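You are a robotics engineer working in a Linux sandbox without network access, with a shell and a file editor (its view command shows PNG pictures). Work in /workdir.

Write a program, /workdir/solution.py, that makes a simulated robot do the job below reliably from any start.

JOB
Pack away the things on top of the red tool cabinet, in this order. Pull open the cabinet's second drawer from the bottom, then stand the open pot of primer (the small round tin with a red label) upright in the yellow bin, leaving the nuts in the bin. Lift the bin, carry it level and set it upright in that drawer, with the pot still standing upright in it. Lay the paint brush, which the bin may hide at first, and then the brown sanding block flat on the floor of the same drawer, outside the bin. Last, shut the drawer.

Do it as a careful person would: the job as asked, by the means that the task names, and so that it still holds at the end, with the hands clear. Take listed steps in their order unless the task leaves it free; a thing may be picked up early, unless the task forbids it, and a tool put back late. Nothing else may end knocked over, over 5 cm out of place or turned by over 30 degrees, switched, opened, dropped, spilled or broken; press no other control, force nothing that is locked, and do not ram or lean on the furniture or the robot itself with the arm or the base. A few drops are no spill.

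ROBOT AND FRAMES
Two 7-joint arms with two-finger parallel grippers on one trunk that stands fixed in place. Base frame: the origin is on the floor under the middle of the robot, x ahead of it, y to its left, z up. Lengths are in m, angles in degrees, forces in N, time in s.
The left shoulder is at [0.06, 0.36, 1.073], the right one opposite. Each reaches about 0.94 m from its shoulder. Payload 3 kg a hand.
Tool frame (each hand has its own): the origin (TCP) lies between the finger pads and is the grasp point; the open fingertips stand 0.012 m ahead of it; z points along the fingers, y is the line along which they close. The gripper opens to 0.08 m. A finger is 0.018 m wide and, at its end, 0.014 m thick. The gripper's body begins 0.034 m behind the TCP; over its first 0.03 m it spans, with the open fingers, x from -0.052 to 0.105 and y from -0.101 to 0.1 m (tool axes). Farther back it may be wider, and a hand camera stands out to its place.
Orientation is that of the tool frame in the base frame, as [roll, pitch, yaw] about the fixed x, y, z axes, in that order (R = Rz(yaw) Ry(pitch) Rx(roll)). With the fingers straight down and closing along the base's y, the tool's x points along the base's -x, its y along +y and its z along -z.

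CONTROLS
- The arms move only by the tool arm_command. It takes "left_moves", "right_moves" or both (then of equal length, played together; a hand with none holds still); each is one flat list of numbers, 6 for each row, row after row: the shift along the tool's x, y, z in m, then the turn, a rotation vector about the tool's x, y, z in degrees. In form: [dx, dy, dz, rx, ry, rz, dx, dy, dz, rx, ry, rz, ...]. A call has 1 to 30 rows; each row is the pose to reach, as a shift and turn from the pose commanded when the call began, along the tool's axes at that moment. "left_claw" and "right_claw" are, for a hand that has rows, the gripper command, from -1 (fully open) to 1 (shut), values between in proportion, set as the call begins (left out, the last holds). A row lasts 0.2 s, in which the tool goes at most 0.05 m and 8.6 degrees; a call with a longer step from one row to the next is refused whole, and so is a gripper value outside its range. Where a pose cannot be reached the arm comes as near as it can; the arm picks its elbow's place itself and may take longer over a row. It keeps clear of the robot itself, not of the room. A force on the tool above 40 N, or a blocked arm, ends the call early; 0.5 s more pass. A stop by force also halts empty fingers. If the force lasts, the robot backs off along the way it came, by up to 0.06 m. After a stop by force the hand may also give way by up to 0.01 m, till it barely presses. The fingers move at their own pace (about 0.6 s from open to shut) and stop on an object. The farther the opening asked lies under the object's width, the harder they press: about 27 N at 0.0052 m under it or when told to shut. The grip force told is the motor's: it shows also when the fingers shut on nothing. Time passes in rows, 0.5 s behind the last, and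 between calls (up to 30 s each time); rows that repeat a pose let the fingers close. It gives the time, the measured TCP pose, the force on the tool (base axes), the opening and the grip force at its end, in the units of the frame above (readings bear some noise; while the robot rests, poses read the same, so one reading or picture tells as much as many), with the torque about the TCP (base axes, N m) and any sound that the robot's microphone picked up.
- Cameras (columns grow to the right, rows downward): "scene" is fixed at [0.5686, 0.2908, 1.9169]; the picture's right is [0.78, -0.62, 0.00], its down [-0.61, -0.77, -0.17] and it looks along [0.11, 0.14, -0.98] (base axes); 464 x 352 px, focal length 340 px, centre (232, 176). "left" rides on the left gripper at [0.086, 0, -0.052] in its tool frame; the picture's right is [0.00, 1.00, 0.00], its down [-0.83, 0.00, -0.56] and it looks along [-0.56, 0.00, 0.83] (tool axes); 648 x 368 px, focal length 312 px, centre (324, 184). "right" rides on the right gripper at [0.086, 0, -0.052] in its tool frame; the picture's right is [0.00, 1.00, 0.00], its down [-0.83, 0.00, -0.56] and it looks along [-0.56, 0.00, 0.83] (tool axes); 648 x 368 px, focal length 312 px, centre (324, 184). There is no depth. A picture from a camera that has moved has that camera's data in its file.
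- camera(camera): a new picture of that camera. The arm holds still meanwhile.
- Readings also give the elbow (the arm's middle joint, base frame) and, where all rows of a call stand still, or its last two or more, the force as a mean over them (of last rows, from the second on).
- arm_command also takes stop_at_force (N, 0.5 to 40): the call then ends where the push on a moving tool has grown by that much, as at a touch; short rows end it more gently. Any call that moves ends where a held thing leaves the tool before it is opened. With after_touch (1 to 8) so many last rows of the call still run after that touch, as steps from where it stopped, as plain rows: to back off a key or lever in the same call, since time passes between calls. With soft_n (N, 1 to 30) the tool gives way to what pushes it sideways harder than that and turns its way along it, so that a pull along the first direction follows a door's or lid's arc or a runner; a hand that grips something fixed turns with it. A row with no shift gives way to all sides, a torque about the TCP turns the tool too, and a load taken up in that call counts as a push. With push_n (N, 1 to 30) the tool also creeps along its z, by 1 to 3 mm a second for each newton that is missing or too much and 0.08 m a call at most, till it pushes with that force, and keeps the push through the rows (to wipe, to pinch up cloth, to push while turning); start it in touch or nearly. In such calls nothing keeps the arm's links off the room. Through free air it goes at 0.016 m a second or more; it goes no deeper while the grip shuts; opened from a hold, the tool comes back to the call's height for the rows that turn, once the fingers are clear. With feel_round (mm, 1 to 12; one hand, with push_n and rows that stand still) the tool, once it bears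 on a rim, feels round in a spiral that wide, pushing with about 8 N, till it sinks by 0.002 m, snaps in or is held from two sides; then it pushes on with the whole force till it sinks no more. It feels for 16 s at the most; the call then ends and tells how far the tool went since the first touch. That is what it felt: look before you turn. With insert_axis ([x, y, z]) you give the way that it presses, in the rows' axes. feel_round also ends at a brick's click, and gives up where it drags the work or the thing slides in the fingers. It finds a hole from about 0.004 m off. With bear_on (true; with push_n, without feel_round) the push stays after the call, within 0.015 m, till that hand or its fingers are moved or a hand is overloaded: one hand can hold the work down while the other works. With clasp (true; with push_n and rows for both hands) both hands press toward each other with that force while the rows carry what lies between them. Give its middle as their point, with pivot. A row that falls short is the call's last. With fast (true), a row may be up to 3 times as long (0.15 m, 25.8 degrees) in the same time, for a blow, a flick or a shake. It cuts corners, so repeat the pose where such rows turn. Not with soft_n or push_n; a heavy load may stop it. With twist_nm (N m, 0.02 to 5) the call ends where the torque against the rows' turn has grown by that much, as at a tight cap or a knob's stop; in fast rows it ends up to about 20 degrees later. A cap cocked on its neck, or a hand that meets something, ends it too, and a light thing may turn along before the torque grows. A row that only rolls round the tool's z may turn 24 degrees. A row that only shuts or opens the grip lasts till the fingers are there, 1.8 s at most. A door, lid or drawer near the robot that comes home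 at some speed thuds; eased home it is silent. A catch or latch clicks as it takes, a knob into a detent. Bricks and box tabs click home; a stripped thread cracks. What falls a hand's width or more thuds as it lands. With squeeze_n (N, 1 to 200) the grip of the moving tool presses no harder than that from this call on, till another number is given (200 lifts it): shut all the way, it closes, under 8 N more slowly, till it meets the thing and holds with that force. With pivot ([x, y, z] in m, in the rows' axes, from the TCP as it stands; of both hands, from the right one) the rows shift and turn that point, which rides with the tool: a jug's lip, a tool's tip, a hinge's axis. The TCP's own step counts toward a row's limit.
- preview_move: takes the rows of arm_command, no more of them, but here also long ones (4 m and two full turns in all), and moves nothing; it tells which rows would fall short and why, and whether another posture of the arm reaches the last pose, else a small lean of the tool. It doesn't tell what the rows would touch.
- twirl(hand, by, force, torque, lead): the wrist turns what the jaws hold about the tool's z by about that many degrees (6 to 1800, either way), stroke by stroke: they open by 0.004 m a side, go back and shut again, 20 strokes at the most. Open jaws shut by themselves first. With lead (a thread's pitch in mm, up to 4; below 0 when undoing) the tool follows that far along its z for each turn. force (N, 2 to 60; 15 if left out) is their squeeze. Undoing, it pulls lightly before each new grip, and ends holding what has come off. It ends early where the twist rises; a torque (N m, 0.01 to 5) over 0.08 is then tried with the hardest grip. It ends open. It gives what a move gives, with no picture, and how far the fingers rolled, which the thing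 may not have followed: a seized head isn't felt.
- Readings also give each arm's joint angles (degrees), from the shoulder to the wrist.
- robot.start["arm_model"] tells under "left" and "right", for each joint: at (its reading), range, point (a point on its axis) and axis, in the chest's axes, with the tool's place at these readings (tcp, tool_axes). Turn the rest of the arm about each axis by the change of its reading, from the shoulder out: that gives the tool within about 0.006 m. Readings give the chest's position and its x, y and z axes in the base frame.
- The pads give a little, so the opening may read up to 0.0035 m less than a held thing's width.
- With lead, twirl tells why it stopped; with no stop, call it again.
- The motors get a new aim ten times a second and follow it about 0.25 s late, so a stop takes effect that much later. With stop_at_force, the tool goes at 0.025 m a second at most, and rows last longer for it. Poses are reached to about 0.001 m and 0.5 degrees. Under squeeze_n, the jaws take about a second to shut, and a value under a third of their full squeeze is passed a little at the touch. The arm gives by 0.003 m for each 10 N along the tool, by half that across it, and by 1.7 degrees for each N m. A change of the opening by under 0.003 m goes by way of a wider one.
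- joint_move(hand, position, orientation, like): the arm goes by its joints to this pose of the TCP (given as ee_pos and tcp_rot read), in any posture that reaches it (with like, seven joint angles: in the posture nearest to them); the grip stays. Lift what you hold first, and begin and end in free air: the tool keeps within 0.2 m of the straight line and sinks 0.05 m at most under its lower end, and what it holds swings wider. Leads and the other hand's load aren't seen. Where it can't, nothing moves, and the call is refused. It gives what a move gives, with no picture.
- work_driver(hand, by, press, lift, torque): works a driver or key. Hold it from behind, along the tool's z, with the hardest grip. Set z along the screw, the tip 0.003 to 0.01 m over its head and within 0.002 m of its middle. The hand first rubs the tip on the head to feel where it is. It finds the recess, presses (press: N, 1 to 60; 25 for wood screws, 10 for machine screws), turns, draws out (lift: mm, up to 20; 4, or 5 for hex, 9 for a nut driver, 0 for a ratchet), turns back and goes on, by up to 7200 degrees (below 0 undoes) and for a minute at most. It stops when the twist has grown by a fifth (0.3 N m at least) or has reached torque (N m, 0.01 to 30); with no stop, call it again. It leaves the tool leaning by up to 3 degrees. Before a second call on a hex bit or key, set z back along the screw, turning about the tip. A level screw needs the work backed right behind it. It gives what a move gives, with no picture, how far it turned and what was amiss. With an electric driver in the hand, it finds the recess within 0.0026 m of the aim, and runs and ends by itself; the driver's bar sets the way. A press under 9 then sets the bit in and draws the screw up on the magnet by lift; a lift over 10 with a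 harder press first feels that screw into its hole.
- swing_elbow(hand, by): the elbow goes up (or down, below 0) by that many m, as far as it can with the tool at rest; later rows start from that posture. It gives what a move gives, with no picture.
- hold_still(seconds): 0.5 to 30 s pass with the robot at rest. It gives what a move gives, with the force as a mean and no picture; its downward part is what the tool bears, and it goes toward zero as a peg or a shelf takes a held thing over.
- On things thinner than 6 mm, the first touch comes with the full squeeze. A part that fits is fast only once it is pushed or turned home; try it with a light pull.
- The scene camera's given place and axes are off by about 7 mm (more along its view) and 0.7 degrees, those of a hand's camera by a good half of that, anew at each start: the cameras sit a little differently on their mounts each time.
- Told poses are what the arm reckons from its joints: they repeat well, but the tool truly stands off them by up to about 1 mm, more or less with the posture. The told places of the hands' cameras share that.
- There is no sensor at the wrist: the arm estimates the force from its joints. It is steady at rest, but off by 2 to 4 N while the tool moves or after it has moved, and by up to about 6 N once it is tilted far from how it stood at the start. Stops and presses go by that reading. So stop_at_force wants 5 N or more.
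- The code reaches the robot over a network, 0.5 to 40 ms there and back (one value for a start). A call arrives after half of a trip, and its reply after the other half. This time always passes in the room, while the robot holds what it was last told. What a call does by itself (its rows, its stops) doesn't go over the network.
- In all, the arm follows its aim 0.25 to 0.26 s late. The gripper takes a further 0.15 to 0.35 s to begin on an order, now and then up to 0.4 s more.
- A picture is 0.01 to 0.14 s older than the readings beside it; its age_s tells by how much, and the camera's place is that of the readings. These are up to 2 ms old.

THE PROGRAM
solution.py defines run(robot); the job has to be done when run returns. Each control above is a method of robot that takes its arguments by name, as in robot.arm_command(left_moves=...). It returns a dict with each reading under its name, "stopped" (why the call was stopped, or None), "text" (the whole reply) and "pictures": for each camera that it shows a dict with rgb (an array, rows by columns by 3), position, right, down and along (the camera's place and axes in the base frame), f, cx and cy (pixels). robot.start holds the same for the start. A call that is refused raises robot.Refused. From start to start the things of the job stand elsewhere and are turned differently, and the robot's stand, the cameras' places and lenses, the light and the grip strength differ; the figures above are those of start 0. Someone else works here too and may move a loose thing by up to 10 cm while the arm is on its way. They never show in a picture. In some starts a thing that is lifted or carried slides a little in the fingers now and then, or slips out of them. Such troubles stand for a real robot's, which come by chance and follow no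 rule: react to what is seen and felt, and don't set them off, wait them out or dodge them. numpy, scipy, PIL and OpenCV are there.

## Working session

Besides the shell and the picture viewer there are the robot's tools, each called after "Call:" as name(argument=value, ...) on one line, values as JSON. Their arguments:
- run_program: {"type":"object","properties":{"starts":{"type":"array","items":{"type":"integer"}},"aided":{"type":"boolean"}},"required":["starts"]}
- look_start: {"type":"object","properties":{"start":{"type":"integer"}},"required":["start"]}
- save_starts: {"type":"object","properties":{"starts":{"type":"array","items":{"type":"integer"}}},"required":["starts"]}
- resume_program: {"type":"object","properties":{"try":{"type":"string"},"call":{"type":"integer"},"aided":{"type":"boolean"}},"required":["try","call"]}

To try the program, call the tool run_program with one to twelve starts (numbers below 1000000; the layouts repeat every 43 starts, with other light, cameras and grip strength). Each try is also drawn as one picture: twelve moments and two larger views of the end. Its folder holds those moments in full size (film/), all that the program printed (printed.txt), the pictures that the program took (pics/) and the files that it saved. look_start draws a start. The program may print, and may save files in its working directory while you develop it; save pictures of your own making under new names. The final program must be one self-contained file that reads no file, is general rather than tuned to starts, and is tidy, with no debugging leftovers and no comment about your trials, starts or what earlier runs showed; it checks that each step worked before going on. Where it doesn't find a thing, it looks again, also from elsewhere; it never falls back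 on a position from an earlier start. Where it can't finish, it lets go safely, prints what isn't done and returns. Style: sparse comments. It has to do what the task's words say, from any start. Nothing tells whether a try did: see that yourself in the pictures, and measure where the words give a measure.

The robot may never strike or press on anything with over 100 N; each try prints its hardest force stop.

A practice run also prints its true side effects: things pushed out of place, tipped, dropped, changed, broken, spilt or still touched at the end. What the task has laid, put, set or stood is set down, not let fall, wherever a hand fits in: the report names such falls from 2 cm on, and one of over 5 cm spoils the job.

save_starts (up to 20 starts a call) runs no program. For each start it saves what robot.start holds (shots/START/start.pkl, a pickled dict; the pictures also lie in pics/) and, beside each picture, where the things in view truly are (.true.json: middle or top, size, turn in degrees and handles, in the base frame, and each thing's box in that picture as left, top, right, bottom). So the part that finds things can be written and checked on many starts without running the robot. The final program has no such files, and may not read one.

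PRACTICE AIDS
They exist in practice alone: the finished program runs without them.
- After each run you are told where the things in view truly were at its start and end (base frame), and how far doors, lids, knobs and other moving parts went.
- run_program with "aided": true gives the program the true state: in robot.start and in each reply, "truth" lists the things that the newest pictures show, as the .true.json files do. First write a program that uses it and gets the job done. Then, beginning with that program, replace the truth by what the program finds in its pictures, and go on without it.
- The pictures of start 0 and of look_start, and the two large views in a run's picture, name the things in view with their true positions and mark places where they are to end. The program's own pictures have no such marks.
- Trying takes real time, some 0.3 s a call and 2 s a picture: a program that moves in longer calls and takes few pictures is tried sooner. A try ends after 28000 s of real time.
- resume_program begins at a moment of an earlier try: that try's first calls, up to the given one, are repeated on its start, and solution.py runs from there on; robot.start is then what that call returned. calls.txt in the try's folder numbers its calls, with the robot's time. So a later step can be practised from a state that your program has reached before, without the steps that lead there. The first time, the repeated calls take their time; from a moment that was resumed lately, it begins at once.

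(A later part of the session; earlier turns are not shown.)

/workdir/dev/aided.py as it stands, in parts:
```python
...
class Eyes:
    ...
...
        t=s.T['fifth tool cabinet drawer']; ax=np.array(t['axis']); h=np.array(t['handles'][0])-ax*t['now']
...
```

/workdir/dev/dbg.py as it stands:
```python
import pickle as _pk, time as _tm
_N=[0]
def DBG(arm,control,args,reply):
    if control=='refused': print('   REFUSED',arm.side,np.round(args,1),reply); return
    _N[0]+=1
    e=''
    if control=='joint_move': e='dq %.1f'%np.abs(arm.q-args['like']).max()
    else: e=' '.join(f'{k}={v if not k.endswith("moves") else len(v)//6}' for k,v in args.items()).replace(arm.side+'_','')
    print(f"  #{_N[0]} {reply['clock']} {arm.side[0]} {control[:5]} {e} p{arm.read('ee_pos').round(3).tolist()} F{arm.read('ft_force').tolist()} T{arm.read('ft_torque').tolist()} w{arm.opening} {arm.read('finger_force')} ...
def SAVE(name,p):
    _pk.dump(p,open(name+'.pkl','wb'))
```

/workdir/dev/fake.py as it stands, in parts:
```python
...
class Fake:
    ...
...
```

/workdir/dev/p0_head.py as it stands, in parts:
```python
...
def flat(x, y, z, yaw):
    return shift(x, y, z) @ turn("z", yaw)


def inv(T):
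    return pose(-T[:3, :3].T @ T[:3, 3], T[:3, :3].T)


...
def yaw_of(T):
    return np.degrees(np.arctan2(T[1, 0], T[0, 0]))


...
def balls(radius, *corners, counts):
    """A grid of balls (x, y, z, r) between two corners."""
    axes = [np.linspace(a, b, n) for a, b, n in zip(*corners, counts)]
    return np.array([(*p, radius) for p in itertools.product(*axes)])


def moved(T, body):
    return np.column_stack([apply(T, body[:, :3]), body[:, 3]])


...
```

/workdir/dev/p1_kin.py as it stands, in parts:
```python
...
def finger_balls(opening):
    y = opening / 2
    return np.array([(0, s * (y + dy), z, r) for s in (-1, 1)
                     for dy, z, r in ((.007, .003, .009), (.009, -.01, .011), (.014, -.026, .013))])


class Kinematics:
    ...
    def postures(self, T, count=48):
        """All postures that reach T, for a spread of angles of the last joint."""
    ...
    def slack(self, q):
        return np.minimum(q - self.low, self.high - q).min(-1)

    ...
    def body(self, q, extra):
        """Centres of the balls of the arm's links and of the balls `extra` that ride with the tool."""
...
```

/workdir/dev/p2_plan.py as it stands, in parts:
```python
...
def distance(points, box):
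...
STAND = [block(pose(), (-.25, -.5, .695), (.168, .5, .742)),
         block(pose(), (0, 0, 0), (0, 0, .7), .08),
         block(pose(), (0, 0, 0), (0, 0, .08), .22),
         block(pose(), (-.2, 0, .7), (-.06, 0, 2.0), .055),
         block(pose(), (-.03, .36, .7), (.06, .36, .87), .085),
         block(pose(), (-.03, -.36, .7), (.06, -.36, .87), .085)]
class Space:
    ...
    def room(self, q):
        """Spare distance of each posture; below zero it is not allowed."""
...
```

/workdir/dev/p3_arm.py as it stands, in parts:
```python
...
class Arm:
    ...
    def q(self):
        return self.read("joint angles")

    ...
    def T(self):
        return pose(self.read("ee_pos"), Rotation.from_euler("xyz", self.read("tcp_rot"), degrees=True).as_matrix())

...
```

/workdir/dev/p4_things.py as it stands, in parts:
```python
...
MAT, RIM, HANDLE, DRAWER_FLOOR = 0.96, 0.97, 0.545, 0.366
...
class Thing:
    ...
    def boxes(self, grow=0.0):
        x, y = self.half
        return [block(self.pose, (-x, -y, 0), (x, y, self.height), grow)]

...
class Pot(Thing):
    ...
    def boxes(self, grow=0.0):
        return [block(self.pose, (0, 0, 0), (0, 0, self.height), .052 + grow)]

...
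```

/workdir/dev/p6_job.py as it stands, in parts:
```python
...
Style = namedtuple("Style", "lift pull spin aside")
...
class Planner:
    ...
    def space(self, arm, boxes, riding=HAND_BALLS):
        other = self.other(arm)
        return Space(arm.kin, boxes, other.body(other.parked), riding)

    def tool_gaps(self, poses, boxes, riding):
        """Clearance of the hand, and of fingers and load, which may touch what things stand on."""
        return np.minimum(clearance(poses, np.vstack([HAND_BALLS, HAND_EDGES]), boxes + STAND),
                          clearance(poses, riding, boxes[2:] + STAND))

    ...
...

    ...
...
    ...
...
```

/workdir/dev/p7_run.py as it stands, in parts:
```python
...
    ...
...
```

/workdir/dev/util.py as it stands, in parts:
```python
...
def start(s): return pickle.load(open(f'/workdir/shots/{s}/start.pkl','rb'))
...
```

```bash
            G = self.cabinet @ flat(-self.out, y, HANDLE, yaw) @ turn("y", 98) @ turn("z", roll + 180)
            end = shift(*self.cabinet[:3, 0] * (self.out - out)) @ G
            strokes.append((price + abs(yaw) / 400, arm, through([G @ shift(z=-.05), G, end]), G))
        return self.best_stroke(strokes, self.boxes(out=0)[:8] + self.boxes()[10:], 16)

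    def hook_stroke(self, out):
        """Shut fingers dip in behind the drawer's front and draw it on."""
        strokes = []
        for (price, arm, y), lean, spin in itertools.product(self.across_drawer(), (0, 15, 30), (0, 180)):
            start = DRAWER_FRONT + .024 - self.out
            keys = [self.cabinet @ pointing(x, y, z, 0, tilt) @ turn("z", spin) for x, z, tilt in (
                (start, .6, -10), (start, .547, -10), (DRAWER_FRONT + .009 + lean / 7000 - out, .547, lean))]
            strokes.append((price + lean / 400, arm, through(keys), keys))
        return self.best_stroke(strokes, self.boxes(out=0), 12)

    def shut_stroke(self, out):
        """Shut fingertips push on the handle, leaning further back as the drawer goes in."""
        strokes = []
        for (price, arm, y), first, last, spin in itertools.product(
                self.across_drawer(), (-45, -20, 0, 20), (-50, -70), (0, 180)):
            def tip(x, z, tilt):
                return self.cabinet @ pointing(x, y, z, 0, tilt) @ shift(-.009, 0, -.012) @ turn("z", spin)
            first = first if out > .1 else last
            keys = [tip(-out - .025 + first / 5000, .59, first), tip(-out - .025, .543, first),
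                    tip(-min(out, .03) - .02, .545, last), tip(-.002, .545, last)]
            strokes.append((price + (first + 45) / 400, arm, through(keys), keys))
        return self.best_stroke(strokes, self.boxes(out=0)[:17], 12)

    def drag_stroke(self, thing):
        """A fingertip presses on a thing that lies too far off for a grasp and draws it nearer."""
        strokes, boxes = [], self.boxes(without=thing)
        for arm, point, veer, tilt, length in itertools.product(
                self.arms, thing.press_points, (0, -25, 25, -50, 50), (20, 35, 45, 52), (.16, .1, .05)):
            p = apply(thing.pose, point)
            outward = p - arm.kin.shoulder
            heading = np.degrees(np.arctan2(outward[1], outward[0]))
            way = -length * turn("z", heading + veer)[:3, 0]
            slid = [shift(*way * k) @ thing.pose for k in (.2, .4, .6, .8, 1)]
            gaps = clearance([thing.pose] + slid, thing.balls(), boxes[2:])
            reach = np.linalg.norm((outward + way)[:2])
            if gaps[1:].min() < min(gaps[0], .015) or gaps[-1] < .015 or not self.on_mat(slid[-1], thing):
                continue
            keys = [pointing(*q, heading + 180, t) @ shift(.009, 0, -.012) for q, t in (
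                (p + .05 * UP + .1 * way + turn("z", heading)[:3, 0] * -tilt / 1500, tilt), (p + .012 * UP, tilt),
                (p, tilt), (p + way, max(10, tilt - 220 * length)))]
            price = 4 * max(reach - .68, 0) + tilt / 100 + abs(veer) / 200 + 3 * abs(point[0]) + strain(gaps[-1], .05)
            if reach < .9 and self.tool_gaps(keys, boxes, finger_balls(0)).min() > .002:
                strokes.append((price, arm, through(keys), keys))
        return self.best_stroke(strokes, boxes, 5)

    def on_mat(self, T, thing):
        corners = apply(inv(self.cabinet) @ T, thing.balls()[:, :3])
        return (np.abs(corners[:, :2] - (.26, 0)) < (.205, .315)).all()

    def places_in_bin(self):
        return [(0.0, self.bin.pose @ flat(0, 0, .012, yaw)) for yaw in range(0, 360, 15)]

    def places_in_drawer(self, thing):
        """Priced so that the bin takes the far end and each thing leaves room for the next."""
        front = DRAWER_FRONT - self.out
        later = [t for t in (self.brush, self.block) if self.place_of(t) == "top"]
        shoulders = [apply(inv(self.cabinet), self.nearest_arm(t.pose).kin.shoulder)[1] for t in later]
        far_end = -np.sign(np.mean(shoulders)) if later else 1.0
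        places = []
        for x, y, yaw in itertools.product(front / 2 + np.arange(-.06, .061, .03) - .002, np.arange(-.21, .211, .02),
                                           range(0, 360, 90 if thing is self.bin else 30)):
            T = self.cabinet @ flat(x, y, DRAWER_FLOOR, yaw)
            if thing is self.bin:
                price = 4 * (.21 - far_end * y)
            else:
                price = abs(np.sin(np.radians(2 * yaw))) / 8
            places.append((price + abs(x - front / 2), T))
        places = self.free_places(thing, places)
        if thing is self.brush and self.block in later:
            spots = np.array([T for _, T in self.free_places(self.block, self.places_in_drawer(self.block))])
            hands = spots @ pointing(0, 0, .017, 0, 0)
            hands = hands[self.tool_gaps(hands, self.boxes(), finger_balls(.08)) > .012]
            outline = np.vstack([finger_balls(.08), moved(pointing(0, 0, .017, 0, 0), self.block.balls())])
            x, y = thing.half
            places = [(price + 2 * strain((clearance(hands, outline, [block(T, (-x, -y, 0), (x, y, .1))]) > .02).mean()
                                          if len(hands) else 0, .4), T) for price, T in places]
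        return places

    def places_on_top(self, thing, arm):
        """Free places on the mat, priced by their distance from the arm that is to take the thing on."""
        places = []
        for x, y, spin in itertools.product(np.arange(.11, .42, .03), np.arange(-.27, .271, .03), range(-45, 46, 15)):
            T = flat(*apply(self.cabinet, (x, y, MAT)), yaw_of(thing.pose) + spin)
            reach = np.linalg.norm((T[:3, 3] - arm.kin.shoulder)[:2])
            if self.on_mat(T, thing):
                places.append((8 * max(reach - .66, 0) + abs(spin) / 150 + gap(T, thing.pose)[0], T))
        return self.free_places(thing, places, ample=.05)

    def free_places(self, thing, places, ample=.025):
        gaps = clearance([T for _, T in places], thing.balls(), self.boxes(without=thing)[2:])
        return [(price + strain(g, ample), T) for (price, T), g in zip(places, gaps) if g > .01]

    def nearest_arm(self, T):
        return min(self.arms, key=lambda arm: np.linalg.norm(T[:3, 3] - arm.kin.shoulder))

    def carry_way(self, arm, A, B, style):
        """Upright poses of a thing from A to just over B."""
        a, b, yaw = A[:3, 3], B[:3, 3], yaw_of(A)
        end = yaw + wrap(yaw_of(B) - yaw) + style.spin
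        inward = unit((arm.kin.shoulder - a) * (1, 1, 0))
        height = max(MAT + style.lift, a[2])
        keys = [(*a, yaw)]
        if a[2] < height:
            keys += [(*a[:2], min(a[2] + .02, height), yaw), (*(a + style.pull * inward)[:2], height, yaw)]
        if b[2] < MAT - .1:
            y = apply(inv(self.cabinet), b)[1] + style.aside
            if a[2] > MAT - .1:
                keys.append((*apply(self.cabinet, (-.165, y, height)), (yaw + 2 * end) / 3))
            else:
                keys = keys[:1]
            keys.append((*b[:2], min(.58, a[2]), end))
        else:
            keys.append((*b[:2], height, end))
        return level_way(keys), level_way([keys[-1], (*b[:2], b[2] + LOWERING, end)])[1:]

    def trace(self, thing, arm, grasp, place, style, start=None, held=False):
        """The whole course of one way to move a thing, or None. It begins at the hover unless the thing is held."""
        boxes = self.boxes(without=thing)
        over, down = self.carry_way(arm, thing.pose, place, style)
        riding = np.vstack([finger_balls(grasp.width), moved(inv(grasp.T), thing.balls())])
        carried = [T @ grasp.T for T in over + down]
        gaps = self.tool_gaps(carried, boxes, riding)
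        if (gaps < np.minimum(.007, gaps[0] - .001 + .004 * np.arange(len(gaps)))).any():
            return None
        roll = turn("x", thing.sag * np.sign(grasp.T[1, 3]))
        carried[1:] = [T @ pose(grasp.T[:3, 3], roll[:3, :3] @ grasp.T[:3, :3]) for T in (over + down)[1:]]
        down_to = shift(z=-LOWERING) @ carried[-1]
        reach = [] if held else through([carried[0] @ shift(z=-HOVER), carried[0]])[:-1]
        path = reach + carried + through([down_to, down_to @ shift(z=-.06)])
        space = self.space(arm, boxes)
        starts = space.postures(path[0], 40) if start is None else arm.kin.settle(start[None], path[0], 8)[0]
        result = space.follow(starts, path, free=range(len(reach) + 2, len(reach) + len(carried)))
        if result is None:
            return None
        cost = result[0] + strain(gaps, .03).mean() + len(path) / 150
        return Plan(cost, arm, grasp, place, style, path, result[1], len(reach), len(reach) + len(over) - 1)

    def grips(self, thing):
        """The ways in which an arm can take a thing where it stands, as (price, arm, grasp)."""
        boxes, grasps, found = self.boxes(without=thing), thing.grasps(), []
        poses = thing.pose @ np.array([g.T for g in grasps])
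        fingers = finger_balls(max(g.opening for g in grasps))
        gaps = np.min([self.tool_gaps(poses @ shift(z=-d), boxes, fingers) for d in (0, .03, .06)], 0)
        for arm in self.arms:
            space = self.space(arm, boxes)
            for grasp, G, spare in zip(grasps, poses, gaps):
                if spare > .002:
                    room = min(space.room(arm.kin.postures(T, 30)).max(initial=0) for T in (G, G @ shift(z=-HOVER)))
                    if room > 0:
                        found.append((grasp.price + strain(spare, .02) + strain(room, .04), arm, grasp))
        return found

    def styles(self, thing, place):
        into_bin = thing is self.pot and abs(place[2, 3] - MAT) > .005
        lifts = (.145,) if into_bin else (.035, .06, .145)
        asides = (0, -.15, .15) if place[2, 3] < MAT - .1 else (0,)
        change = wrap(yaw_of(place) - yaw_of(thing.pose))
        spins = (0, -360 * np.sign(change)) if abs(change) > 60 else (0,)
        return [Style(lift, pull, spin, aside) for pull, aside in itertools.product((.02, .1), asides)
                for spin in spins for lift in lifts]

    def plan_move(self, thing, places, grips, start=None, effort=60):
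        """The best way found to take a thing to one of the priced places. With `start` it is held already."""
        if not places:
            return None
        boxes, pairs = self.boxes(without=thing), []
        prices, spots = np.array([p for p, _ in places]), np.array([T for _, T in places])
        for price, arm, grasp in sorted(grips, key=lambda g: g[0])[:150]:
            fingers = finger_balls(min(.08, grasp.width + .025))
            gaps = self.tool_gaps(spots @ grasp.T, boxes, fingers)
            turns = np.abs(wrap(yaw_of(spots.transpose(1, 2, 0)) - yaw_of(thing.pose)))
            total = price + prices + strain(gaps, .02) + turns / 600
            pairs += [[total[i], arm, grasp, spots[i]] for i in np.nonzero(gaps > .004)[0]]
        best, spaces = None, {arm: self.space(arm, boxes) for arm in self.arms}
        for _ in range(25 * effort):
            if not pairs or effort <= 0:
                break
            price, arm, grasp, place = pairs.pop(min(range(len(pairs)), key=lambda i: pairs[i][0]))
            if best and price + .45 > best.cost:
                break
            plan, G = None, place @ grasp.T
            room = spaces[arm].room(arm.kin.postures(G, 30)).max(initial=0)
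            if room > 0:
                for style in self.styles(thing, place)[:8]:
                    plan = self.trace(thing, arm, grasp, place, style, start, held=start is not None)
                    if plan:
                        break
                effort -= 5 if plan else 2
            if plan and (best is None or price + plan.cost + strain(room, .03) < best.cost):
                best = plan._replace(cost=price + plan.cost + strain(room, .03))
            for pair in pairs:
                if pair[1] is arm and pair[2] is grasp and abs(pair[3][0, 0] - place[0, 0]) < .01 > abs(
                        pair[3][1, 0] - place[1, 0]):
                    pair[0] += (.3 if room > 0 else .08) / (1 + 15 * np.linalg.norm(pair[3][:3, 3] - place[:3, 3]))
        return best
E
python - <<'E'
s=open('/workdir/dev/p3_arm.py').read()
s=s.replace('''        self.load = np.zeros((0, 4))
''','''        self.parked = None
''')
s=s.replace('''    def riding(self, opening=None):
        return np.vstack([HAND_BALLS, finger_balls(self.opening if opening is None else opening), self.load])

    def body(self):
        centres, radii, _ = self.kin.body(self.q, self.riding())
''','''    def riding(self):
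        return np.vstack([HAND_BALLS, finger_balls(self.opening)])

    def body(self, q=None):
        centres, radii, _ = self.kin.body(self.q if q is None else q, self.riding())
''')
s+='''
    def carry(self, space, path, trail):
        """Runs a path in smooth rows, and steers the elbow back to the trail where it would stray."""
        i = 0
        while i < len(path):
            q, j = self.q[None], i
            while j < min(len(path), i + 10):
                q, arrived = self.kin.settle(q, path[j])
                spare, planned = space.room([q[0], trail[j]])
                if not arrived[0] or np.abs(q - trail[j]).max() > 14 or spare < min(planned - .005, .015):
                    break
                j += 1
            if j > i:
                stopped = self.rows(through([self.T] + path[i:j], .02, 5)[1:])
            else:
                stopped, j = self.step(self.kin.settle(trail[j][None], path[j])[0][0]), j + 1
            if stopped:
                return stopped
            i = j
        return None
'''
open('/workdir/dev/p3_arm.py','w').write(s)
E
cat > p7_run.py <<'E'


class Job(Planner):
    """Does the steps in their order, and looks before and after each."""

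    def __init__(self, robot):
        readings = dict(robot.start)
        super().__init__([Arm(robot, side, readings) for side in SIDES], [Pot(), Bin(), Brush(), Block()])
        self.robot, self.readings = robot, readings
        self.eyes = Eyes(self)

    def go(self, arm, goals):
        """Moves an empty hand to one of some postures, wide of the loose things where it can."""
        goals = np.atleast_2d(goals)
        for grow in (.1, .04, 0):
            space = Space(arm.kin, self.boxes(grow=grow), self.other(arm).body(), arm.riding())
            if grow == 0 or space.room(np.vstack([arm.q, goals])).min() > 0:
                way = space.route(arm.q, goals, 150 if grow else 1500)
                if way:
                    return arm.travel(way)
        raise Trouble(f"no free way for the {arm.side} arm")

    def choose_parking(self):
        """For each arm a folded posture that is out of the way and out of the scene camera's view."""
        eye = self.robot.start["pictures"]["scene"]["position"]
        watched = apply(self.cabinet, [(x, y, z) for y in np.linspace(-.33, .33, 7) for x, z in (
            (.03, MAT), (.25, MAT), (.47, MAT), (-.3, HANDLE), (-.15, DRAWER_FLOOR))])
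        sight = np.linspace(watched, eye, 30)
        for arm in self.arms:
            q = np.array([(a, b, 0, c, 0, 180 - b - c, d) for a in range(-90, 31, 15)
                          for b, c in ((-45, 150), (-60, 155), (-70, 150)) for d in (-60, 0, 60)], float)
            space = Space(arm.kin, furniture(self.cabinet, .375), np.zeros((0, 4)), arm.riding())
            centres, radii, _ = arm.kin.body(q, arm.riding())
            hidden = [(np.linalg.norm(sight[:, :, None] - c, axis=3) < radii).any((0, 2)).mean() for c in centres]
            inward = (np.sign(arm.kin.shoulder[1]) * centres[..., 1] - radii).min(1)
            forward = (apply(inv(self.cabinet), centres)[..., 0] + radii).max(1)
            cost = 8 * np.array(hidden) + 3 * strain(space.room(q)) + 3 * strain(inward, .2) + forward
            arm.parked = q[np.argmin(cost + np.abs(q - arm.q).sum(1) / 2000)]

    def park(self, *arms):
        for arm in sorted(arms or self.arms, key=lambda a: -a.T[0, 3]):
            if np.abs(arm.q - arm.parked).max() > 10:
                self.go(arm, arm.parked)

    def survey(self):
        self.park()
        self.eyes.survey()

    def begin(self, stroke, opening):
        if stroke is None:
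            raise Trouble("no arm can make the stroke")
        arm, path, q, note = stroke
        self.park(self.other(arm))
        arm.grip(opening)
        self.go(arm, q)
        return arm, path, note

    def drawer_x(self, arm):
        return apply(inv(self.cabinet), arm.T[:3, 3])[0]

    def pull_handle(self):
        out = .135
        arm, _, G = self.begin(self.handle_stroke(out), .06)
        if arm.slide(G, stop_at_force=10):
            arm.slide(arm.T @ shift(z=-.04))
            raise Trouble("the fingers met something on the way to the handle")
        arm.grip(0)
        x = self.drawer_x(arm)
        if abs(arm.opening - .026) < .008:
            arm.slide(shift(*self.cabinet[:3, 0] * (self.out - out)) @ arm.T, step=.012)
            self.out += x - self.drawer_x(arm)
        arm.grip(.06)
        arm.slide(arm.T @ shift(z=-.035))

    def draw_out(self):
        outs = (out for out in (.365, .35, .335, .32) if self.shut_stroke(out))
        out, stroke = next(((out, s) for out in outs if (s := self.hook_stroke(out))), (0, None))
        arm, _, keys = self.begin(stroke, 0)
        if not arm.slide(keys[1], stop_at_force=8):
            arm.slide(keys[2], step=.012, angle=2)
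            self.out = max(self.out, out - self.drawer_x(arm) + apply(inv(self.cabinet), keys[2][:3, 3])[0])
        arm.slide(shift(*self.cabinet[:3, 0] * .015) @ arm.T)
        arm.slide(shift(z=.05) @ arm.T)

    def open_drawer(self):
        for _ in range(5):
            if self.out > .31:
                return
            try:
                if self.out < .115:
                    self.pull_handle()
                else:
                    self.draw_out()
            except Trouble as trouble:
                print(trouble)
            self.survey()
        raise Trouble("the drawer did not come open")

    def shut_drawer(self):
        for _ in range(4):
            arm, _, keys = self.begin(self.shut_stroke(self.out), 0)
            if not arm.slide(keys[1], stop_at_force=8) and not arm.slide(keys[2], step=.01, angle=2):
                arm.slide(shift(*self.cabinet[:3, 0] * .01) @ keys[3], step=.005, stop_at_force=18)
            self.set_out(max(0.0, -.004 - apply(inv(self.cabinet) @ arm.T @ inv(keys[3]) @ self.cabinet, (-.002, 0, HANDLE))[0]))
            arm.slide(shift(*self.cabinet[:3, 0] * -.02) @ arm.T)
            arm.slide(arm.T @ shift(z=-.03))
            self.survey()
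            if self.out < .006:
                return
        raise Trouble("the drawer did not shut")

    def set_out(self, out):
        for thing in self.things:
            if thing.pose is not None and thing.pose[2, 3] < MAT - .1:
                thing.pose = shift(*self.cabinet[:3, 0] * (self.out - out)) @ thing.pose
        self.out = out

    def drag(self, thing):
        arm, _, keys = self.begin(self.drag_stroke(thing), 0)
        before = thing.pose
        if not self.eyes.inspect(arm, thing):
            return
        if gap(before, thing.pose)[0] < .025 and gap(before, thing.pose)[1] < 10:
            point = apply(inv(before), keys[2][:3, 3])
            above, touch, end = (shift(*apply(thing.pose, point) - keys[2][:3, 3]) @ T for T in keys[1:])
            if not arm.slide(above, stop_at_force=8) and arm.slide(shift(z=-.008) @ touch, .004, stop_at_force=5):
                arm.slide(shift(z=arm.T[2, 3] - touch[2, 3]) @ end, .008, 2, push_n=8,
                          insert_axis=(-arm.T[2, :3]).tolist())
            arm.slide(shift(z=.04) @ arm.T @ shift(z=-.02))

    def take(self, thing, plan, places):
        """Looks from the hover, grips the thing and lifts it. Gives the plan as it now stands, or None."""
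        arm = plan.arm
        self.park(self.other(arm))
        arm.grip(.08)
        self.go(arm, plan.trail[0])
        for _ in range(3):
            before = thing.pose
            if not self.eyes.inspect(arm, thing) or gap(before, thing.pose)[0] > .03 or gap(before, thing.pose)[1] > 15:
                return None
            plan = self.trace(thing, arm, plan.grasp, plan.place, plan.style, arm.q)
            if plan is None:
                return None
            if gap(before, thing.pose)[0] < .01:
                break
            arm.slide(plan.path[0])
        if plan.grasp.opening < .08:
            arm.grip(plan.grasp.opening)
        G = plan.path[plan.taken]
        arm.slide(G @ shift(z=-.04))
        blocked = arm.slide(G, stop_at_force=8)
        if not blocked:
            arm.grip(0)
            if self.holds(arm, plan.grasp):
                self.eyes.note(arm, thing, "gripped")
                lifted = plan.path[plan.taken + 1]
                if not arm.slide(lifted, step=.005, angle=1.5) and self.holds(arm, plan.grasp):
                    self.eyes.note(arm, thing, "lifted")
                    return plan
        self.let_go(arm, plan.grasp)
        return None

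    @staticmethod
    def holds(arm, grasp):
        return max(.0008, grasp.width - .008) < arm.opening < grasp.width + .008

    def let_go(self, arm, grasp):
        arm.grip(min(.08, grasp.width + .025))
        arm.slide(arm.T @ shift(z=-.06))

    def deliver(self, thing, plan):
        """Carries a held thing to its place and sets it down there."""
        arm, grasp = plan.arm, plan.grasp
        space = self.space(arm, self.boxes(without=thing))
        start, low = plan.taken + 2, len(plan.path) - 3
        stopped = arm.carry(space, plan.path[start:plan.over + 1], plan.trail[start:plan.over + 1])
        if not stopped:
            self.eyes.note(arm, thing, "over")
            stopped = arm.carry(space, plan.path[plan.over + 1:low], plan.trail[plan.over + 1:low])
        if not stopped:
            self.eyes.note(arm, thing, "low")
            arm.slide(shift(z=-.012) @ plan.path[low], step=.005, stop_at_force=5 + .9 * thing.weight)
            self.eyes.note(arm, thing, "down")
            if thing is self.bin and self.place_of(self.pot) == "bin":
                self.pot.pose = plan.place @ inv(thing.pose) @ self.pot.pose
            thing.pose = plan.place
        self.let_go(arm, grasp)
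        self.eyes.note(arm, thing, "left")

    def bring(self, thing, goal):
        """Moves a thing to the bin or the drawer, first nearer if it is out of easy reach."""
        for _ in range(10):
            if self.place_of(thing) == goal:
                return
            if thing.pose is None:
                raise Trouble(f"the {thing.name} was not found")
            if thing is self.pot:
                thing.pose = flat(*thing.pose[:3, 3], yaw_of(self.bin.pose))
            grips = self.grips(thing)
            places = self.places_in_bin() if goal == "bin" else self.places_in_drawer(thing)
            plan = self.plan_move(thing, places, grips)
            if plan is None and thing.press_points:
                self.drag(thing)
            else:
                if plan is None:
                    taker = self.nearest_arm(self.bin.pose)
                    places = self.places_on_top(thing, taker)
                    plan = self.plan_move(thing, places, grips)
                if plan is None:
                    raise Trouble(f"no arm can move the {thing.name}")
                NOTE(self, thing, plan)
                plan = self.take(thing, plan, places)
                if plan:
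                    self.deliver(thing, plan)
            self.survey()
        raise Trouble(f"the {thing.name} did not get into the {goal}")

    def work(self):
        self.eyes.find_cabinet()
        self.choose_parking()
        self.survey()
        self.open_drawer()
        self.bring(self.pot, "bin")
        for thing in (self.bin, self.brush, self.block):
            self.bring(thing, "drawer")
        self.shut_drawer()


def run(robot):
    Job(robot).work()
E
cat > aided.py <<'E'


NAMES={'pot':'primer pot','bin':'nut bin','brush':'paint brush','sanding block':'sanding block'}
def NOTE(job,thing,plan):
    g=plan.grasp.T; P=inv(job.cabinet)@plan.place
    print('PLAN',thing.name,plan.arm.side,'cost %.2f'%plan.cost,'grasp',g[:3,3].round(3),'tilt %.0f'%np.degrees(np.arcsin(g[2,0])),'place',P[:3,3].round(3),'%.0f'%yaw_of(P),tuple(float(v) for v in plan.style),len(plan.path),'cpu %.0f'%_tm.process_time())
class Eyes:
    def __init__(s,job):
        s.job=job; s.T={}; s.upd(job.robot.start); s.n=0
    def upd(s,rep):
        tr=rep.get('truth',[]); s.seen=set()
        for t in tr:
            if 'top' not in t: s.T[t['name']]=t; s.seen.add(t['name'])
    def tpose(s,th):
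        t=s.T[NAMES[th.name]]
        return flat(*t['centre'][:2],t['centre'][2]-th.height/2,t['yaw']-90*(th.name=='bin'))
    def shoot(s,c,tag):
        j=s.job; rep=j.robot.camera(camera=c); _N[0]+=1; j.readings.update(rep); s.upd(rep); s.n+=1
        if 'pictures' in rep and rep['pictures']:
            d=dict(pic=rep['pictures'][c],cam=c,tag=tag,truth=dict(s.T),seen=s.seen,rd={k:v for k,v in rep.items() if k not in('pictures','truth')},cab=j.cabinet,belief={t.name:t.pose for t in j.things},out=j.out)
            SAVE('d%03d_%s_%s'%(_N[0],c,tag.replace(' ','')),d)
    def find_cabinet(s):
        t=s.T['fifth tool cabinet drawer']; ax=np.array(t['axis']); h=np.array(t['handles'][0])-ax*t['now']
        s.job.cabinet=flat(h[0],h[1],0,np.round(np.degrees(np.arctan2(-ax[1],-ax[0])))); s.job.out=t['now']
        for th in s.job.things:
            if NAMES[th.name] in s.T: th.pose=s.tpose(th)
    def survey(s):
        j=s.job; s.shoot('scene','survey'); out=s.T['fifth tool cabinet drawer']['now']
        print('SURVEY out %.3f true %.3f'%(j.out,out)); j.set_out(out)
        for th in j.things:
            if NAMES[th.name] in s.seen: s.take(th)
    def take(s,th):
        T=s.tpose(th)
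        if th.name=='pot' and th.pose is not None: T=flat(*T[:3,3],yaw_of(th.pose))
        if th.pose is not None and (gap(T,th.pose)[0]>.004 or gap(T,th.pose)[1]>3): print('  MOVED',th.name,(T[:3,3]-th.pose[:3,3]).round(3),'%.0f'%gap(T,th.pose)[1],'tilt',s.T[NAMES[th.name]]['tilt'])
        th.pose=T
    def inspect(s,arm,th):
        s.shoot(arm.side,'hover_'+th.name)
        if NAMES[th.name] not in s.seen: print('NOT SEEN',th.name); return False
        s.take(th); return True
    def note(s,arm,th,tag):
        s.shoot(arm.side,tag+'_'+th.name); t=s.T[NAMES[th.name]]
        print('  NOTE',tag,th.name,t['centre'],t['yaw'],'tilt',t['tilt'],'in hand',apply(inv(arm.T),t['centre']).round(3),'pot tilt',s.T['primer pot']['tilt'])
E
cat > mk.sh <<'E'
cd /workdir/dev; cat p0_head.py p1_kin.py p2_plan.py p3_arm.py p4_things.py dbg.py aided.py p6_job.py p7_run.py > ../solution.py
E
cat > fake.py <<'E'
import sys,time,io,contextlib,traceback,os
sys.path.insert(0,'/workdir/dev'); os.environ['OMP_NUM_THREADS']='1'; os.environ['OPENBLAS_NUM_THREADS']='1'
import numpy as np, util
src=''.join(open('/workdir/dev/'+f).read() for f in 'p0_head.py p1_kin.py p2_plan.py p3_arm.py p4_things.py dbg.py aided.py p6_job.py p7_run.py'.split())
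open('/tmp/fk_%d.py'%os.getpid(),'w').write(src); exec(compile(src,'/tmp/fk_%d.py'%os.getpid(),'exec'))
class Fake:
    class Refused(Exception): pass
    def __init__(s,n,jolt=None):
        s.start=util.start(n); T=util.truth(n); s.kin={h:Kinematics(h,s.start) for h in SIDES}
        s.q={h:np.array(s.start[h+'_joint angles'],float) for h in SIDES}; s.w={h:.08 for h in SIDES}
        o,a=util.cab(n); s.C=flat(*o,0,a); s.out=0; s.things=[Pot(),Bin(),Brush(),Block()]; s.held={}; s.clock=0; s.calls=0; s.minroom=1; s.tt=T
        for th in s.things:
            t=T[NAMES[th.name]]; th.pose=flat(*t['centre'][:2],MAT,t['yaw']-90*(th.name=='bin'))
        s.start['truth']=s.truth(); s.jolt=jolt; s.rng=np.random.default_rng(n)
    def truth(s):
        d=dict(s.tt['fifth tool cabinet drawer']); d['now']=s.out; d['handles']=[apply(s.C,(-s.out,0,.538))]; d['axis']=-s.C[:3,0]
        return [d]+[dict(name=NAMES[t.name],centre=(t.pose[:3,3]+UP*t.height/2).round(4).tolist(),yaw=round(yaw_of(t.pose)+90*(t.name=='bin'),1),tilt=0) for t in s.things]
    def reply(s,stopped=None):
        s.calls+=1; r=dict(clock=round(s.clock,1),stopped=stopped,text='',pictures={})
        for h in SIDES:
            T=s.kin[h].tool(s.q[h]); r.update({h+'_ee_pos':T[:3,3],h+'_tcp_rot':Rotation.from_matrix(T[:3,:3]).as_euler('xyz',degrees=True),h+'_joint angles':s.q[h],h+'_grip_width':round(s.w[h],4),h+'_ft_force':[0,0,0],h+'_ft_torque':[0,0,0],h+'_finger_force':0})
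        return r
    def camera(s,camera): return dict(s.reply(),truth=s.truth())
    def hold_still(s,seconds): return s.reply()
    def inbin(s): return np.linalg.norm(s.things[0].pose[:3,3]-s.things[1].pose[:3,3])<.05
    def setout(s,out):
        for t in s.things:
            if t.pose[2,3]<.5: t.pose=shift(*s.C[:3,0]*(s.out-out))@t.pose
        s.out=out
    def put(s,h,q,drag=False):
        A=s.kin[h].tool(s.q[h]); s.q[h]=q; T=s.kin[h].tool(q); hd=s.held.get(h)
        if hd=='handle': s.setout(s.out-(T[:3,3]-A[:3,3])@s.C[:3,0])
        elif hd:
            th,g=hd; new=T@inv(g)
            if th.name=='bin': new=flat(*(T[:3,3]-flat(0,0,0,yaw_of(new))[:3,:3]@g[:3,3]),yaw_of(new))
            if th.name=='bin' and s.inbin(): s.things[0].pose=new@inv(th.pose)@s.things[0].pose
            th.pose=new
        elif s.w[h]<.001:
            tips=apply(inv(s.C)@T,[(x,0,z) for x in(-.009,.009) for z in (.012,0,-.012,-.024)]); tips=tips[(tips[:,2]<.558)&(tips[:,2]>.5)]
            if len(tips):
                if tips[:,0].mean()>.02-s.out and s.out>.05: s.setout(max(s.out,.044-tips[:,0].min()))
                else:
                    s.setout(max(0,min(s.out,-.004-tips[:,0].max())))
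                    if tips[:,0].max()>-.003: return 'touch'
            tip=apply(T,(-.009,0,.012))
            for th in s.things[2:]:
                l=apply(inv(th.pose),tip)
                if (np.abs(l[:2])<th.half).all() and l[2]<th.height+(.002 if drag else -.001):
                    if drag: th.pose=shift(*(tip-apply(A,(-.009,0,.012)))*(1,1,0))@th.pose
                    elif T[2,3]<A[2,3]: return 'touch'
        o='left' if h=='right' else 'right'; c,r,_=s.kin[o].body(s.q[o],HAND_BALLS)
        bx=furniture(s.C,s.out)+[b for t in s.things if not(hd and hd!='handle' and (hd[0] is t or (hd[0].name=='bin' and t.name=='pot'))) for b in t.boxes()]
        room=Space(s.kin[h],bx,np.column_stack([c[0],r]),HAND_BALLS).room(q)[0]
        if room<min(-.004,s.minroom): print('TIGHT %.3f'%room,h,q.round(),T[:3,3].round(3))
        s.minroom=min(s.minroom,room)
        if hd and hd!='handle':
            z=hd[0].pose[2,3]; base=DRAWER_FLOOR if z<.6 else (MAT+.012*(hd[0].name=='pot' and s.inbin()))
            if -.02<z-base<0 and T[2,3]<A[2,3] and (z<.6 or apply(inv(s.C),hd[0].pose[:3,3])[0]>.03): return 'touch'
    def joint_move(s,hand,position,orientation,like):
        s.clock+=1.3
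        for q in np.linspace(s.q[hand],like,5)[1:]: s.put(hand,q)
        return s.reply()
    def arm_command(s,**k):
        h='left' if 'left_moves' in k else 'right'; T0=s.kin[h].tool(s.q[h]); rows=np.reshape(k[h+'_moves'],(-1,6)); s.clock+=.5+.2*len(rows)
        if h+'_claw' in k:
            w=(1-k[h+'_claw'])*.04
            if w<.001 and s.w[h]>.001:
                if np.abs(apply(inv(s.C),T0[:3,3])[[0,2]]-(-s.out,HANDLE)).max()<.01: s.held[h]='handle'; w=.026
                for th in s.things:
                    g=inv(th.pose)@T0
                    for G in th.grasps():
                        if (np.linalg.norm(G.T[:3,3]-g[:3,3])<.006 or th.name=='pot' and abs(np.hypot(*g[:2,3])-.05)+abs(g[2,3]-.067)<.005): s.held[h]=(th,g); w=G.width
            elif w>s.w[h] and h in s.held:
                hd=s.held.pop(h)
                if hd!='handle':
                    th=hd[0]; z=th.pose[2,3]; th.pose=flat(*th.pose[:2,3],DRAWER_FLOOR if z<.6 else (MAT+.012*(th.name=='pot' and s.inbin())),yaw_of(th.pose))
            s.w[h]=w
        prev=T0
        for r in rows:
            T=T0@pose(r[:3],Rotation.from_rotvec(r[3:],degrees=True).as_matrix()); d,a=gap(prev,T); prev=T
            if d>.05 or a>8.6: raise s.Refused('long row')
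            q,ok=s.kin[h].settle(s.q[h][None],T,6)
            if not ok[0] or s.kin[h].slack(q[0])<0: print('SHORT',h,q[0].round(),ok); break
            if s.put(h,q[0],'push_n' in k) and 'stop_at_force' in k: return s.reply('touch')
        return s.reply()
def one(n,verbose=False):
    f=Fake(n); buf=io.StringIO(); t=time.process_time(); res='ok'
    with contextlib.redirect_stdout(buf):
        try: run(f)
        except Trouble as e: res='TROUBLE '+str(e)
        except Exception: res='CRASH '+traceback.format_exc()
    txt=buf.getvalue(); open('/tmp/fake_%d.txt'%n,'w').write(txt)
    return f'{n}: {res} calls {f.calls} clock {f.clock:.0f} cpu {time.process_time()-t:.0f} room {f.minroom:.3f} plans {txt.count("PLAN")} drags {txt.count("push_n")} short {txt.count("SHORT")} outs {[l.split()[-1] for l in txt.splitlines() if l.startswith("SURVEY")][2:3]} end {f.out:.3f}'
if __name__=='__main__':
    from multiprocessing import Pool
    L=[int(a) for a in sys.argv[1:]] or range(43)
    with Pool(2) as p:
        for r in p.imap(one,L): print(r,flush=True)
E
python fake.py 4 36; grep -v '^  #' /tmp/fake_4.txt
```

```text
4: TROUBLE the pot did not get into the bin calls 351 clock 350 cpu 151 room -0.015 plans 10 drags 0 short 0 outs ['0.366'] end 0.366
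36: ok calls 212 clock 278 cpu 27 room 0.002 plans 4 drags 0 short 0 outs ['0.366'] end 0.000
SURVEY out 0.000 true 0.000
TIGHT -0.007 left [  57.   83.  -15.  101. -153.   78.  105.] [0.558 0.05  0.545]
TIGHT -0.015 left [  65.   79.   -4.  120. -142.   95.  105.] [0.392 0.065 0.55 ]
TIGHT -0.015 left [  65.   79.   -4.  120. -142.   95.  105.] [0.393 0.064 0.552]
SURVEY out 0.135 true 0.135
SURVEY out 0.365 true 0.366
PLAN pot right cost 1.54 grasp [-0.048  0.013  0.067] tilt 10 place [ 0.14 -0.21  0.96] 90 (0.035, 0.02, 0.0, 0.0) 13 cpu 21
  NOTE gripped pot [0.737, -0.186, 0.997] -101.0 tilt 0 in hand [-0.005 -0.05   0.03 ] pot tilt 0
  NOTE lifted pot [0.737, -0.186, 1.017] -101.0 tilt 0 in hand [-0.005 -0.049  0.03 ] pot tilt 0
  NOTE over pot [0.698, -0.16, 1.032] -101.0 tilt 0 in hand [-0.005 -0.05   0.03 ] pot tilt 0
  NOTE low pot [0.698, -0.16, 1.027] -101.0 tilt 0 in hand [-0.005 -0.049  0.03 ] pot tilt 0
  NOTE down pot [0.698, -0.16, 0.9943] -101.0 tilt 0 in hand [-0.005 -0.049  0.03 ] pot tilt 0
  NOTE left pot [0.698, -0.16, 0.997] -101.0 tilt 0 in hand [-0.005 -0.05   0.087] pot tilt 0
SURVEY out 0.366 true 0.366
PLAN pot left cost 1.57 grasp [-0.025  0.043  0.067] tilt 10 place [ 0.14 -0.21  0.96] 90 (0.035, 0.02, 0.0, 0.0) 11 cpu 37
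  NOTE gripped pot [0.698, -0.16, 0.997] -101.0 tilt 0 in hand [-0.005 -0.05   0.03 ] pot tilt 0
  NOTE lifted pot [0.698, -0.16, 1.017] -101.0 tilt 0 in hand [-0.005 -0.05   0.03 ] pot tilt 0
  NOTE over pot [0.698, -0.16, 1.032] -101.0 tilt 0 in hand [-0.005 -0.05   0.03 ] pot tilt 0
  NOTE low pot [0.698, -0.16, 1.027] -101.0 tilt 0 in hand [-0.005 -0.05   0.03 ] pot tilt 0
  NOTE down pot [0.698, -0.16, 0.9943] -101.0 tilt 0 in hand [-0.005 -0.05   0.03 ] pot tilt 0
  NOTE left pot [0.698, -0.16, 0.997] -101.0 tilt 0 in hand [-0.005 -0.05   0.087] pot tilt 0
SURVEY out 0.366 true 0.366
PLAN pot left cost 1.57 grasp [-0.025  0.043  0.067] tilt 10 place [ 0.14 -0.21  0.96] 90 (0.035, 0.02, 0.0, 0.0) 11 cpu 52
  NOTE gripped pot [0.698, -0.16, 0.997] -101.0 tilt 0 in hand [-0.005 -0.05   0.03 ] pot tilt 0
  NOTE lifted pot [0.698, -0.16, 1.017] -101.0 tilt 0 in hand [-0.005 -0.05   0.03 ] pot tilt 0
  NOTE over pot [0.698, -0.16, 1.032] -101.0 tilt 0 in hand [-0.005 -0.05   0.03 ] pot tilt 0
  NOTE low pot [0.698, -0.16, 1.027] -101.0 tilt 0 in hand [-0.005 -0.05   0.03 ] pot tilt 0
  NOTE down pot [0.698, -0.16, 0.9943] -101.0 tilt 0 in hand [-0.005 -0.05   0.03 ] pot tilt 0
  NOTE left pot [0.698, -0.16, 0.997] -101.0 tilt 0 in hand [-0.005 -0.05   0.087] pot tilt 0
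SURVEY out 0.366 true 0.366
PLAN pot left cost 1.57 grasp [-0.025  0.043  0.067] tilt 10 place [ 0.14 -0.21  0.96] 90 (0.035, 0.02, 0.0, 0.0) 11 cpu 66
  NOTE gripped pot [0.698, -0.16, 0.997] -101.0 tilt 0 in hand [-0.005 -0.05   0.03 ] pot tilt 0
  NOTE lifted pot [0.698, -0.16, 1.017] -101.0 tilt 0 in hand [-0.005 -0.05   0.03 ] pot tilt 0
  NOTE over pot [0.698, -0.16, 1.032] -101.0 tilt 0 in hand [-0.005 -0.05   0.03 ] pot tilt 0
  NOTE low pot [0.698, -0.16, 1.027] -101.0 tilt 0 in hand [-0.005 -0.05   0.03 ] pot tilt 0
  NOTE down pot [0.698, -0.16, 0.9943] -101.0 tilt 0 in hand [-0.005 -0.05   0.03 ] pot tilt 0
  NOTE left pot [0.698, -0.16, 0.997] -101.0 tilt 0 in hand [-0.005 -0.05   0.087] pot tilt 0
SURVEY out 0.366 true 0.366
PLAN pot left cost 1.57 grasp [-0.025  0.043  0.067] tilt 10 place [ 0.14 -0.21  0.96] 90 (0.035, 0.02, 0.0, 0.0) 11 cpu 81
  NOTE gripped pot [0.698, -0.16, 0.997] -101.0 tilt 0 in hand [-0.005 -0.05   0.03 ] pot tilt 0
  NOTE lifted pot [0.698, -0.16, 1.017] -101.0 tilt 0 in hand [-0.005 -0.05   0.03 ] pot tilt 0
  NOTE over pot [0.698, -0.16, 1.032] -101.0 tilt 0 in hand [-0.005 -0.05   0.03 ] pot tilt 0
  NOTE low pot [0.698, -0.16, 1.027] -101.0 tilt 0 in hand [-0.005 -0.05   0.03 ] pot tilt 0
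  NOTE down pot [0.698, -0.16, 0.9943] -101.0 tilt 0 in hand [-0.005 -0.05   0.03 ] pot tilt 0
  NOTE left pot [0.698, -0.16, 0.997] -101.0 tilt 0 in hand [-0.005 -0.05   0.087] pot tilt 0
SURVEY out 0.366 true 0.366
PLAN pot left cost 1.57 grasp [-0.025  0.043  0.067] tilt 10 place [ 0.14 -0.21  0.96] 90 (0.035, 0.02, 0.0, 0.0) 11 cpu 92
  NOTE gripped pot [0.698, -0.16, 0.997] -101.0 tilt 0 in hand [-0.005 -0.05   0.03 ] pot tilt 0
  NOTE lifted pot [0.698, -0.16, 1.017] -101.0 tilt 0 in hand [-0.005 -0.05   0.03 ] pot tilt 0
  NOTE over pot [0.698, -0.16, 1.032] -101.0 tilt 0 in hand [-0.005 -0.05   0.03 ] pot tilt 0
  NOTE low pot [0.698, -0.16, 1.027] -101.0 tilt 0 in hand [-0.005 -0.05   0.03 ] pot tilt 0
  NOTE down pot [0.698, -0.16, 0.9943] -101.0 tilt 0 in hand [-0.005 -0.05   0.03 ] pot tilt 0
  NOTE left pot [0.698, -0.16, 0.997] -101.0 tilt 0 in hand [-0.005 -0.05   0.087] pot tilt 0
SURVEY out 0.366 true 0.366
PLAN pot left cost 1.57 grasp [-0.025  0.043  0.067] tilt 10 place [ 0.14 -0.21  0.96] 90 (0.035, 0.02, 0.0, 0.0) 11 cpu 105
  NOTE gripped pot [0.698, -0.16, 0.997] -101.0 tilt 0 in hand [-0.005 -0.05   0.03 ] pot tilt 0
  NOTE lifted pot [0.698, -0.16, 1.017] -101.0 tilt 0 in hand [-0.005 -0.05   0.03 ] pot tilt 0
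  NOTE over pot [0.698, -0.16, 1.032] -101.0 tilt 0 in hand [-0.005 -0.05   0.03 ] pot tilt 0
  NOTE low pot [0.698, -0.16, 1.027] -101.0 tilt 0 in hand [-0.005 -0.05   0.03 ] pot tilt 0
  NOTE down pot [0.698, -0.16, 0.9943] -101.0 tilt 0 in hand [-0.005 -0.05   0.03 ] pot tilt 0
  NOTE left pot [0.698, -0.16, 0.997] -101.0 tilt 0 in hand [-0.005 -0.05   0.087] pot tilt 0
SURVEY out 0.366 true 0.366
PLAN pot left cost 1.57 grasp [-0.025  0.043  0.067] tilt 10 place [ 0.14 -0.21  0.96] 90 (0.035, 0.02, 0.0, 0.0) 11 cpu 120
  NOTE gripped pot [0.698, -0.16, 0.997] -101.0 tilt 0 in hand [-0.005 -0.05   0.03 ] pot tilt 0
  NOTE lifted pot [0.698, -0.16, 1.017] -101.0 tilt 0 in hand [-0.005 -0.05   0.03 ] pot tilt 0
  NOTE over pot [0.698, -0.16, 1.032] -101.0 tilt 0 in hand [-0.005 -0.05   0.03 ] pot tilt 0
  NOTE low pot [0.698, -0.16, 1.027] -101.0 tilt 0 in hand [-0.005 -0.05   0.03 ] pot tilt 0
  NOTE down pot [0.698, -0.16, 0.9943] -101.0 tilt 0 in hand [-0.005 -0.05   0.03 ] pot tilt 0
  NOTE left pot [0.698, -0.16, 0.997] -101.0 tilt 0 in hand [-0.005 -0.05   0.087] pot tilt 0
SURVEY out 0.366 true 0.366
PLAN pot left cost 1.57 grasp [-0.025  0.043  0.067] tilt 10 place [ 0.14 -0.21  0.96] 90 (0.035, 0.02, 0.0, 0.0) 11 cpu 136
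  NOTE gripped pot [0.698, -0.16, 0.997] -101.0 tilt 0 in hand [-0.005 -0.05   0.03 ] pot tilt 0
  NOTE lifted pot [0.698, -0.16, 1.017] -101.0 tilt 0 in hand [-0.005 -0.05   0.03 ] pot tilt 0
  NOTE over pot [0.698, -0.16, 1.032] -101.0 tilt 0 in hand [-0.005 -0.05   0.03 ] pot tilt 0
  NOTE low pot [0.698, -0.16, 1.027] -101.0 tilt 0 in hand [-0.005 -0.05   0.03 ] pot tilt 0
  NOTE down pot [0.698, -0.16, 0.9943] -101.0 tilt 0 in hand [-0.005 -0.05   0.03 ] pot tilt 0
  NOTE left pot [0.698, -0.16, 0.997] -101.0 tilt 0 in hand [-0.005 -0.05   0.087] pot tilt 0
SURVEY out 0.366 true 0.366
PLAN pot left cost 1.57 grasp [-0.025  0.043  0.067] tilt 10 place [ 0.14 -0.21  0.96] 90 (0.035, 0.02, 0.0, 0.0) 11 cpu 151
  NOTE gripped pot [0.698, -0.16, 0.997] -101.0 tilt 0 in hand [-0.005 -0.05   0.03 ] pot tilt 0
  NOTE lifted pot [0.698, -0.16, 1.017] -101.0 tilt 0 in hand [-0.005 -0.05   0.03 ] pot tilt 0
  NOTE over pot [0.698, -0.16, 1.032] -101.0 tilt 0 in hand [-0.005 -0.05   0.03 ] pot tilt 0
  NOTE low pot [0.698, -0.16, 1.027] -101.0 tilt 0 in hand [-0.005 -0.05   0.03 ] pot tilt 0
  NOTE down pot [0.698, -0.16, 0.9943] -101.0 tilt 0 in hand [-0.005 -0.05   0.03 ] pot tilt 0
  NOTE left pot [0.698, -0.16, 0.997] -101.0 tilt 0 in hand [-0.005 -0.05   0.087] pot tilt 0
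SURVEY out 0.366 true 0.366
```

```bash
cd /workdir/dev; cat > why.py <<'E'
from fake import *
def why(space,q):
    c,r,link=space.kin.body(q,space.riding); r=r+np.where(link<6,.012,np.where(link==6,.005,0)); out=[]
    for i,(b,f) in enumerate([(b,0) for b in space.boxes]+[(b,2) for b in STAND]):
        d=np.where(link>=f,distance(c[0],b)-r,9); out.append((round(float(d.min()),3),'box%d'%i if i<len(space.boxes) else 'stand%d'%(i-len(space.boxes)),'link%d'%link[d.argmin()]))
    out.append((round(float((space.kin.slack(q)-3)/200),3),'limit',int(np.argmin(np.minimum(q-space.kin.low,space.kin.high-q)))+1)); out.append((round(float(q[3]-31)/200,3),'elbow',0))
    return round(float(space.room(q)[0]),3),sorted(out)[:2]
def job(n,out=.365):
    f=Fake(n); f.out=out; f.start['truth']=f.truth(); j=Job(f); j.eyes.find_cabinet(); j.choose_parking(); return f,j
E
python - <<'E'
from why import *
f,j=job(4); print([a.parked for a in j.arms], j.arms[0].kin.low, j.arms[0].kin.high)
a=j.arms[0]
f.out=j.out=.135; print(why(j.space(a,j.boxes()),np.array([65,79,-4,120,-142,95,105.])))
j.out=.365
th=j.pot; th.pose=flat(.698,-.16,MAT,yaw_of(j.bin.pose)); G=j.grips(th); print(len(G))
pl=j.places_in_bin(); sp=np.array([T for _,T in pl]); bx=j.boxes(without=th)
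n=0
for p,arm,g in sorted(G,key=lambda g:g[0]):
    gaps=j.tool_gaps(sp@g.T,bx,finger_balls(.028))
    for i in np.nonzero(gaps>.004)[0]:
        s=j.space(arm,bx); over,down=j.carry_way(arm,th.pose,sp[i],Style(.145,.02,0,0))
        n+=1
        if n<25: print(round(p,2),arm.side,round(np.degrees(np.arcsin(g.T[2,0]))),gaps[i].round(3),[round(s.room(arm.kin.postures(T@g.T)).max(initial=-1),3) for T in (over[0],over[-1],sp[i])], j.tool_gaps([T@g.T for T in over+down],bx,np.vstack([finger_balls(.003),moved(inv(g.T),th.balls())])).min().round(3))
print(n)
E
```

```text
[array([  0., -70.,   0., 150.,   0., 100.,   0.]), array([ 15., -70.,   0., 150.,   0., 100.,   0.])] [-164.  -99. -164.    6. -164.  -33. -209.] [164.  99. 164. 174. 164. 179. 119.]
(-0.015, [(-0.015, 'stand0', 'link5'), (0.023, 'box8', 'link7')])
166
0.02 left 10 0.004 [np.float64(0.041), np.float64(-1.0), np.float64(0.004)] 0.016
0.02 left 10 0.016 [np.float64(0.041), np.float64(0.08), np.float64(0.016)] 0.016
0.02 right 10 0.004 [np.float64(0.041), np.float64(-1.0), np.float64(-1.0)] 0.016
0.02 right 10 0.016 [np.float64(0.041), np.float64(-1.0), np.float64(-1.0)] 0.016
0.02 right 10 0.004 [np.float64(0.04), np.float64(-1.0), np.float64(-1.0)] 0.016
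0.02 right 10 0.016 [np.float64(0.04), np.float64(-1.0), np.float64(-1.0)] 0.016
0.02 right 10 0.004 [np.float64(0.044), np.float64(-1.0), np.float64(-1.0)] 0.016
0.02 right 10 0.016 [np.float64(0.044), np.float64(-1.0), np.float64(-1.0)] 0.016
0.02 right 10 0.004 [np.float64(0.049), np.float64(-1.0), np.float64(-1.0)] 0.016
0.02 right 10 0.016 [np.float64(0.049), np.float64(-1.0), np.float64(-1.0)] 0.016
0.02 right 10 0.004 [np.float64(0.053), np.float64(-1.0), np.float64(-1.0)] 0.016
0.02 right 10 0.016 [np.float64(0.053), np.float64(-1.0), np.float64(-1.0)] 0.016
0.02 right 10 0.016 [np.float64(0.056), np.float64(-1.0), np.float64(0.016)] 0.016
0.02 right 10 0.004 [np.float64(0.056), np.float64(-1.0), np.float64(0.004)] 0.016
0.02 right 10 0.016 [np.float64(0.049), np.float64(-1.0), np.float64(0.016)] 0.016
0.02 right 10 0.004 [np.float64(0.049), np.float64(-1.0), np.float64(0.004)] 0.016
0.02 right 10 0.016 [np.float64(0.044), np.float64(-1.0), np.float64(0.016)] 0.016
0.02 right 10 0.004 [np.float64(0.044), np.float64(-1.0), np.float64(0.004)] 0.016
0.02 right 10 0.016 [np.float64(0.04), np.float64(-1.0), np.float64(0.016)] 0.016
0.02 right 10 0.004 [np.float64(0.04), np.float64(-1.0), np.float64(0.004)] 0.016
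0.02 right 10 0.016 [np.float64(0.041), np.float64(-1.0), np.float64(0.016)] 0.016
0.02 right 10 0.004 [np.float64(0.041), np.float64(-1.0), np.float64(0.004)] 0.016
0.03 right 10 0.016 [np.float64(0.039), np.float64(-1.0), np.float64(0.016)] 0.016
0.03 right 10 0.004 [np.float64(0.039), np.float64(-1.0), np.float64(0.004)] 0.016
145
```

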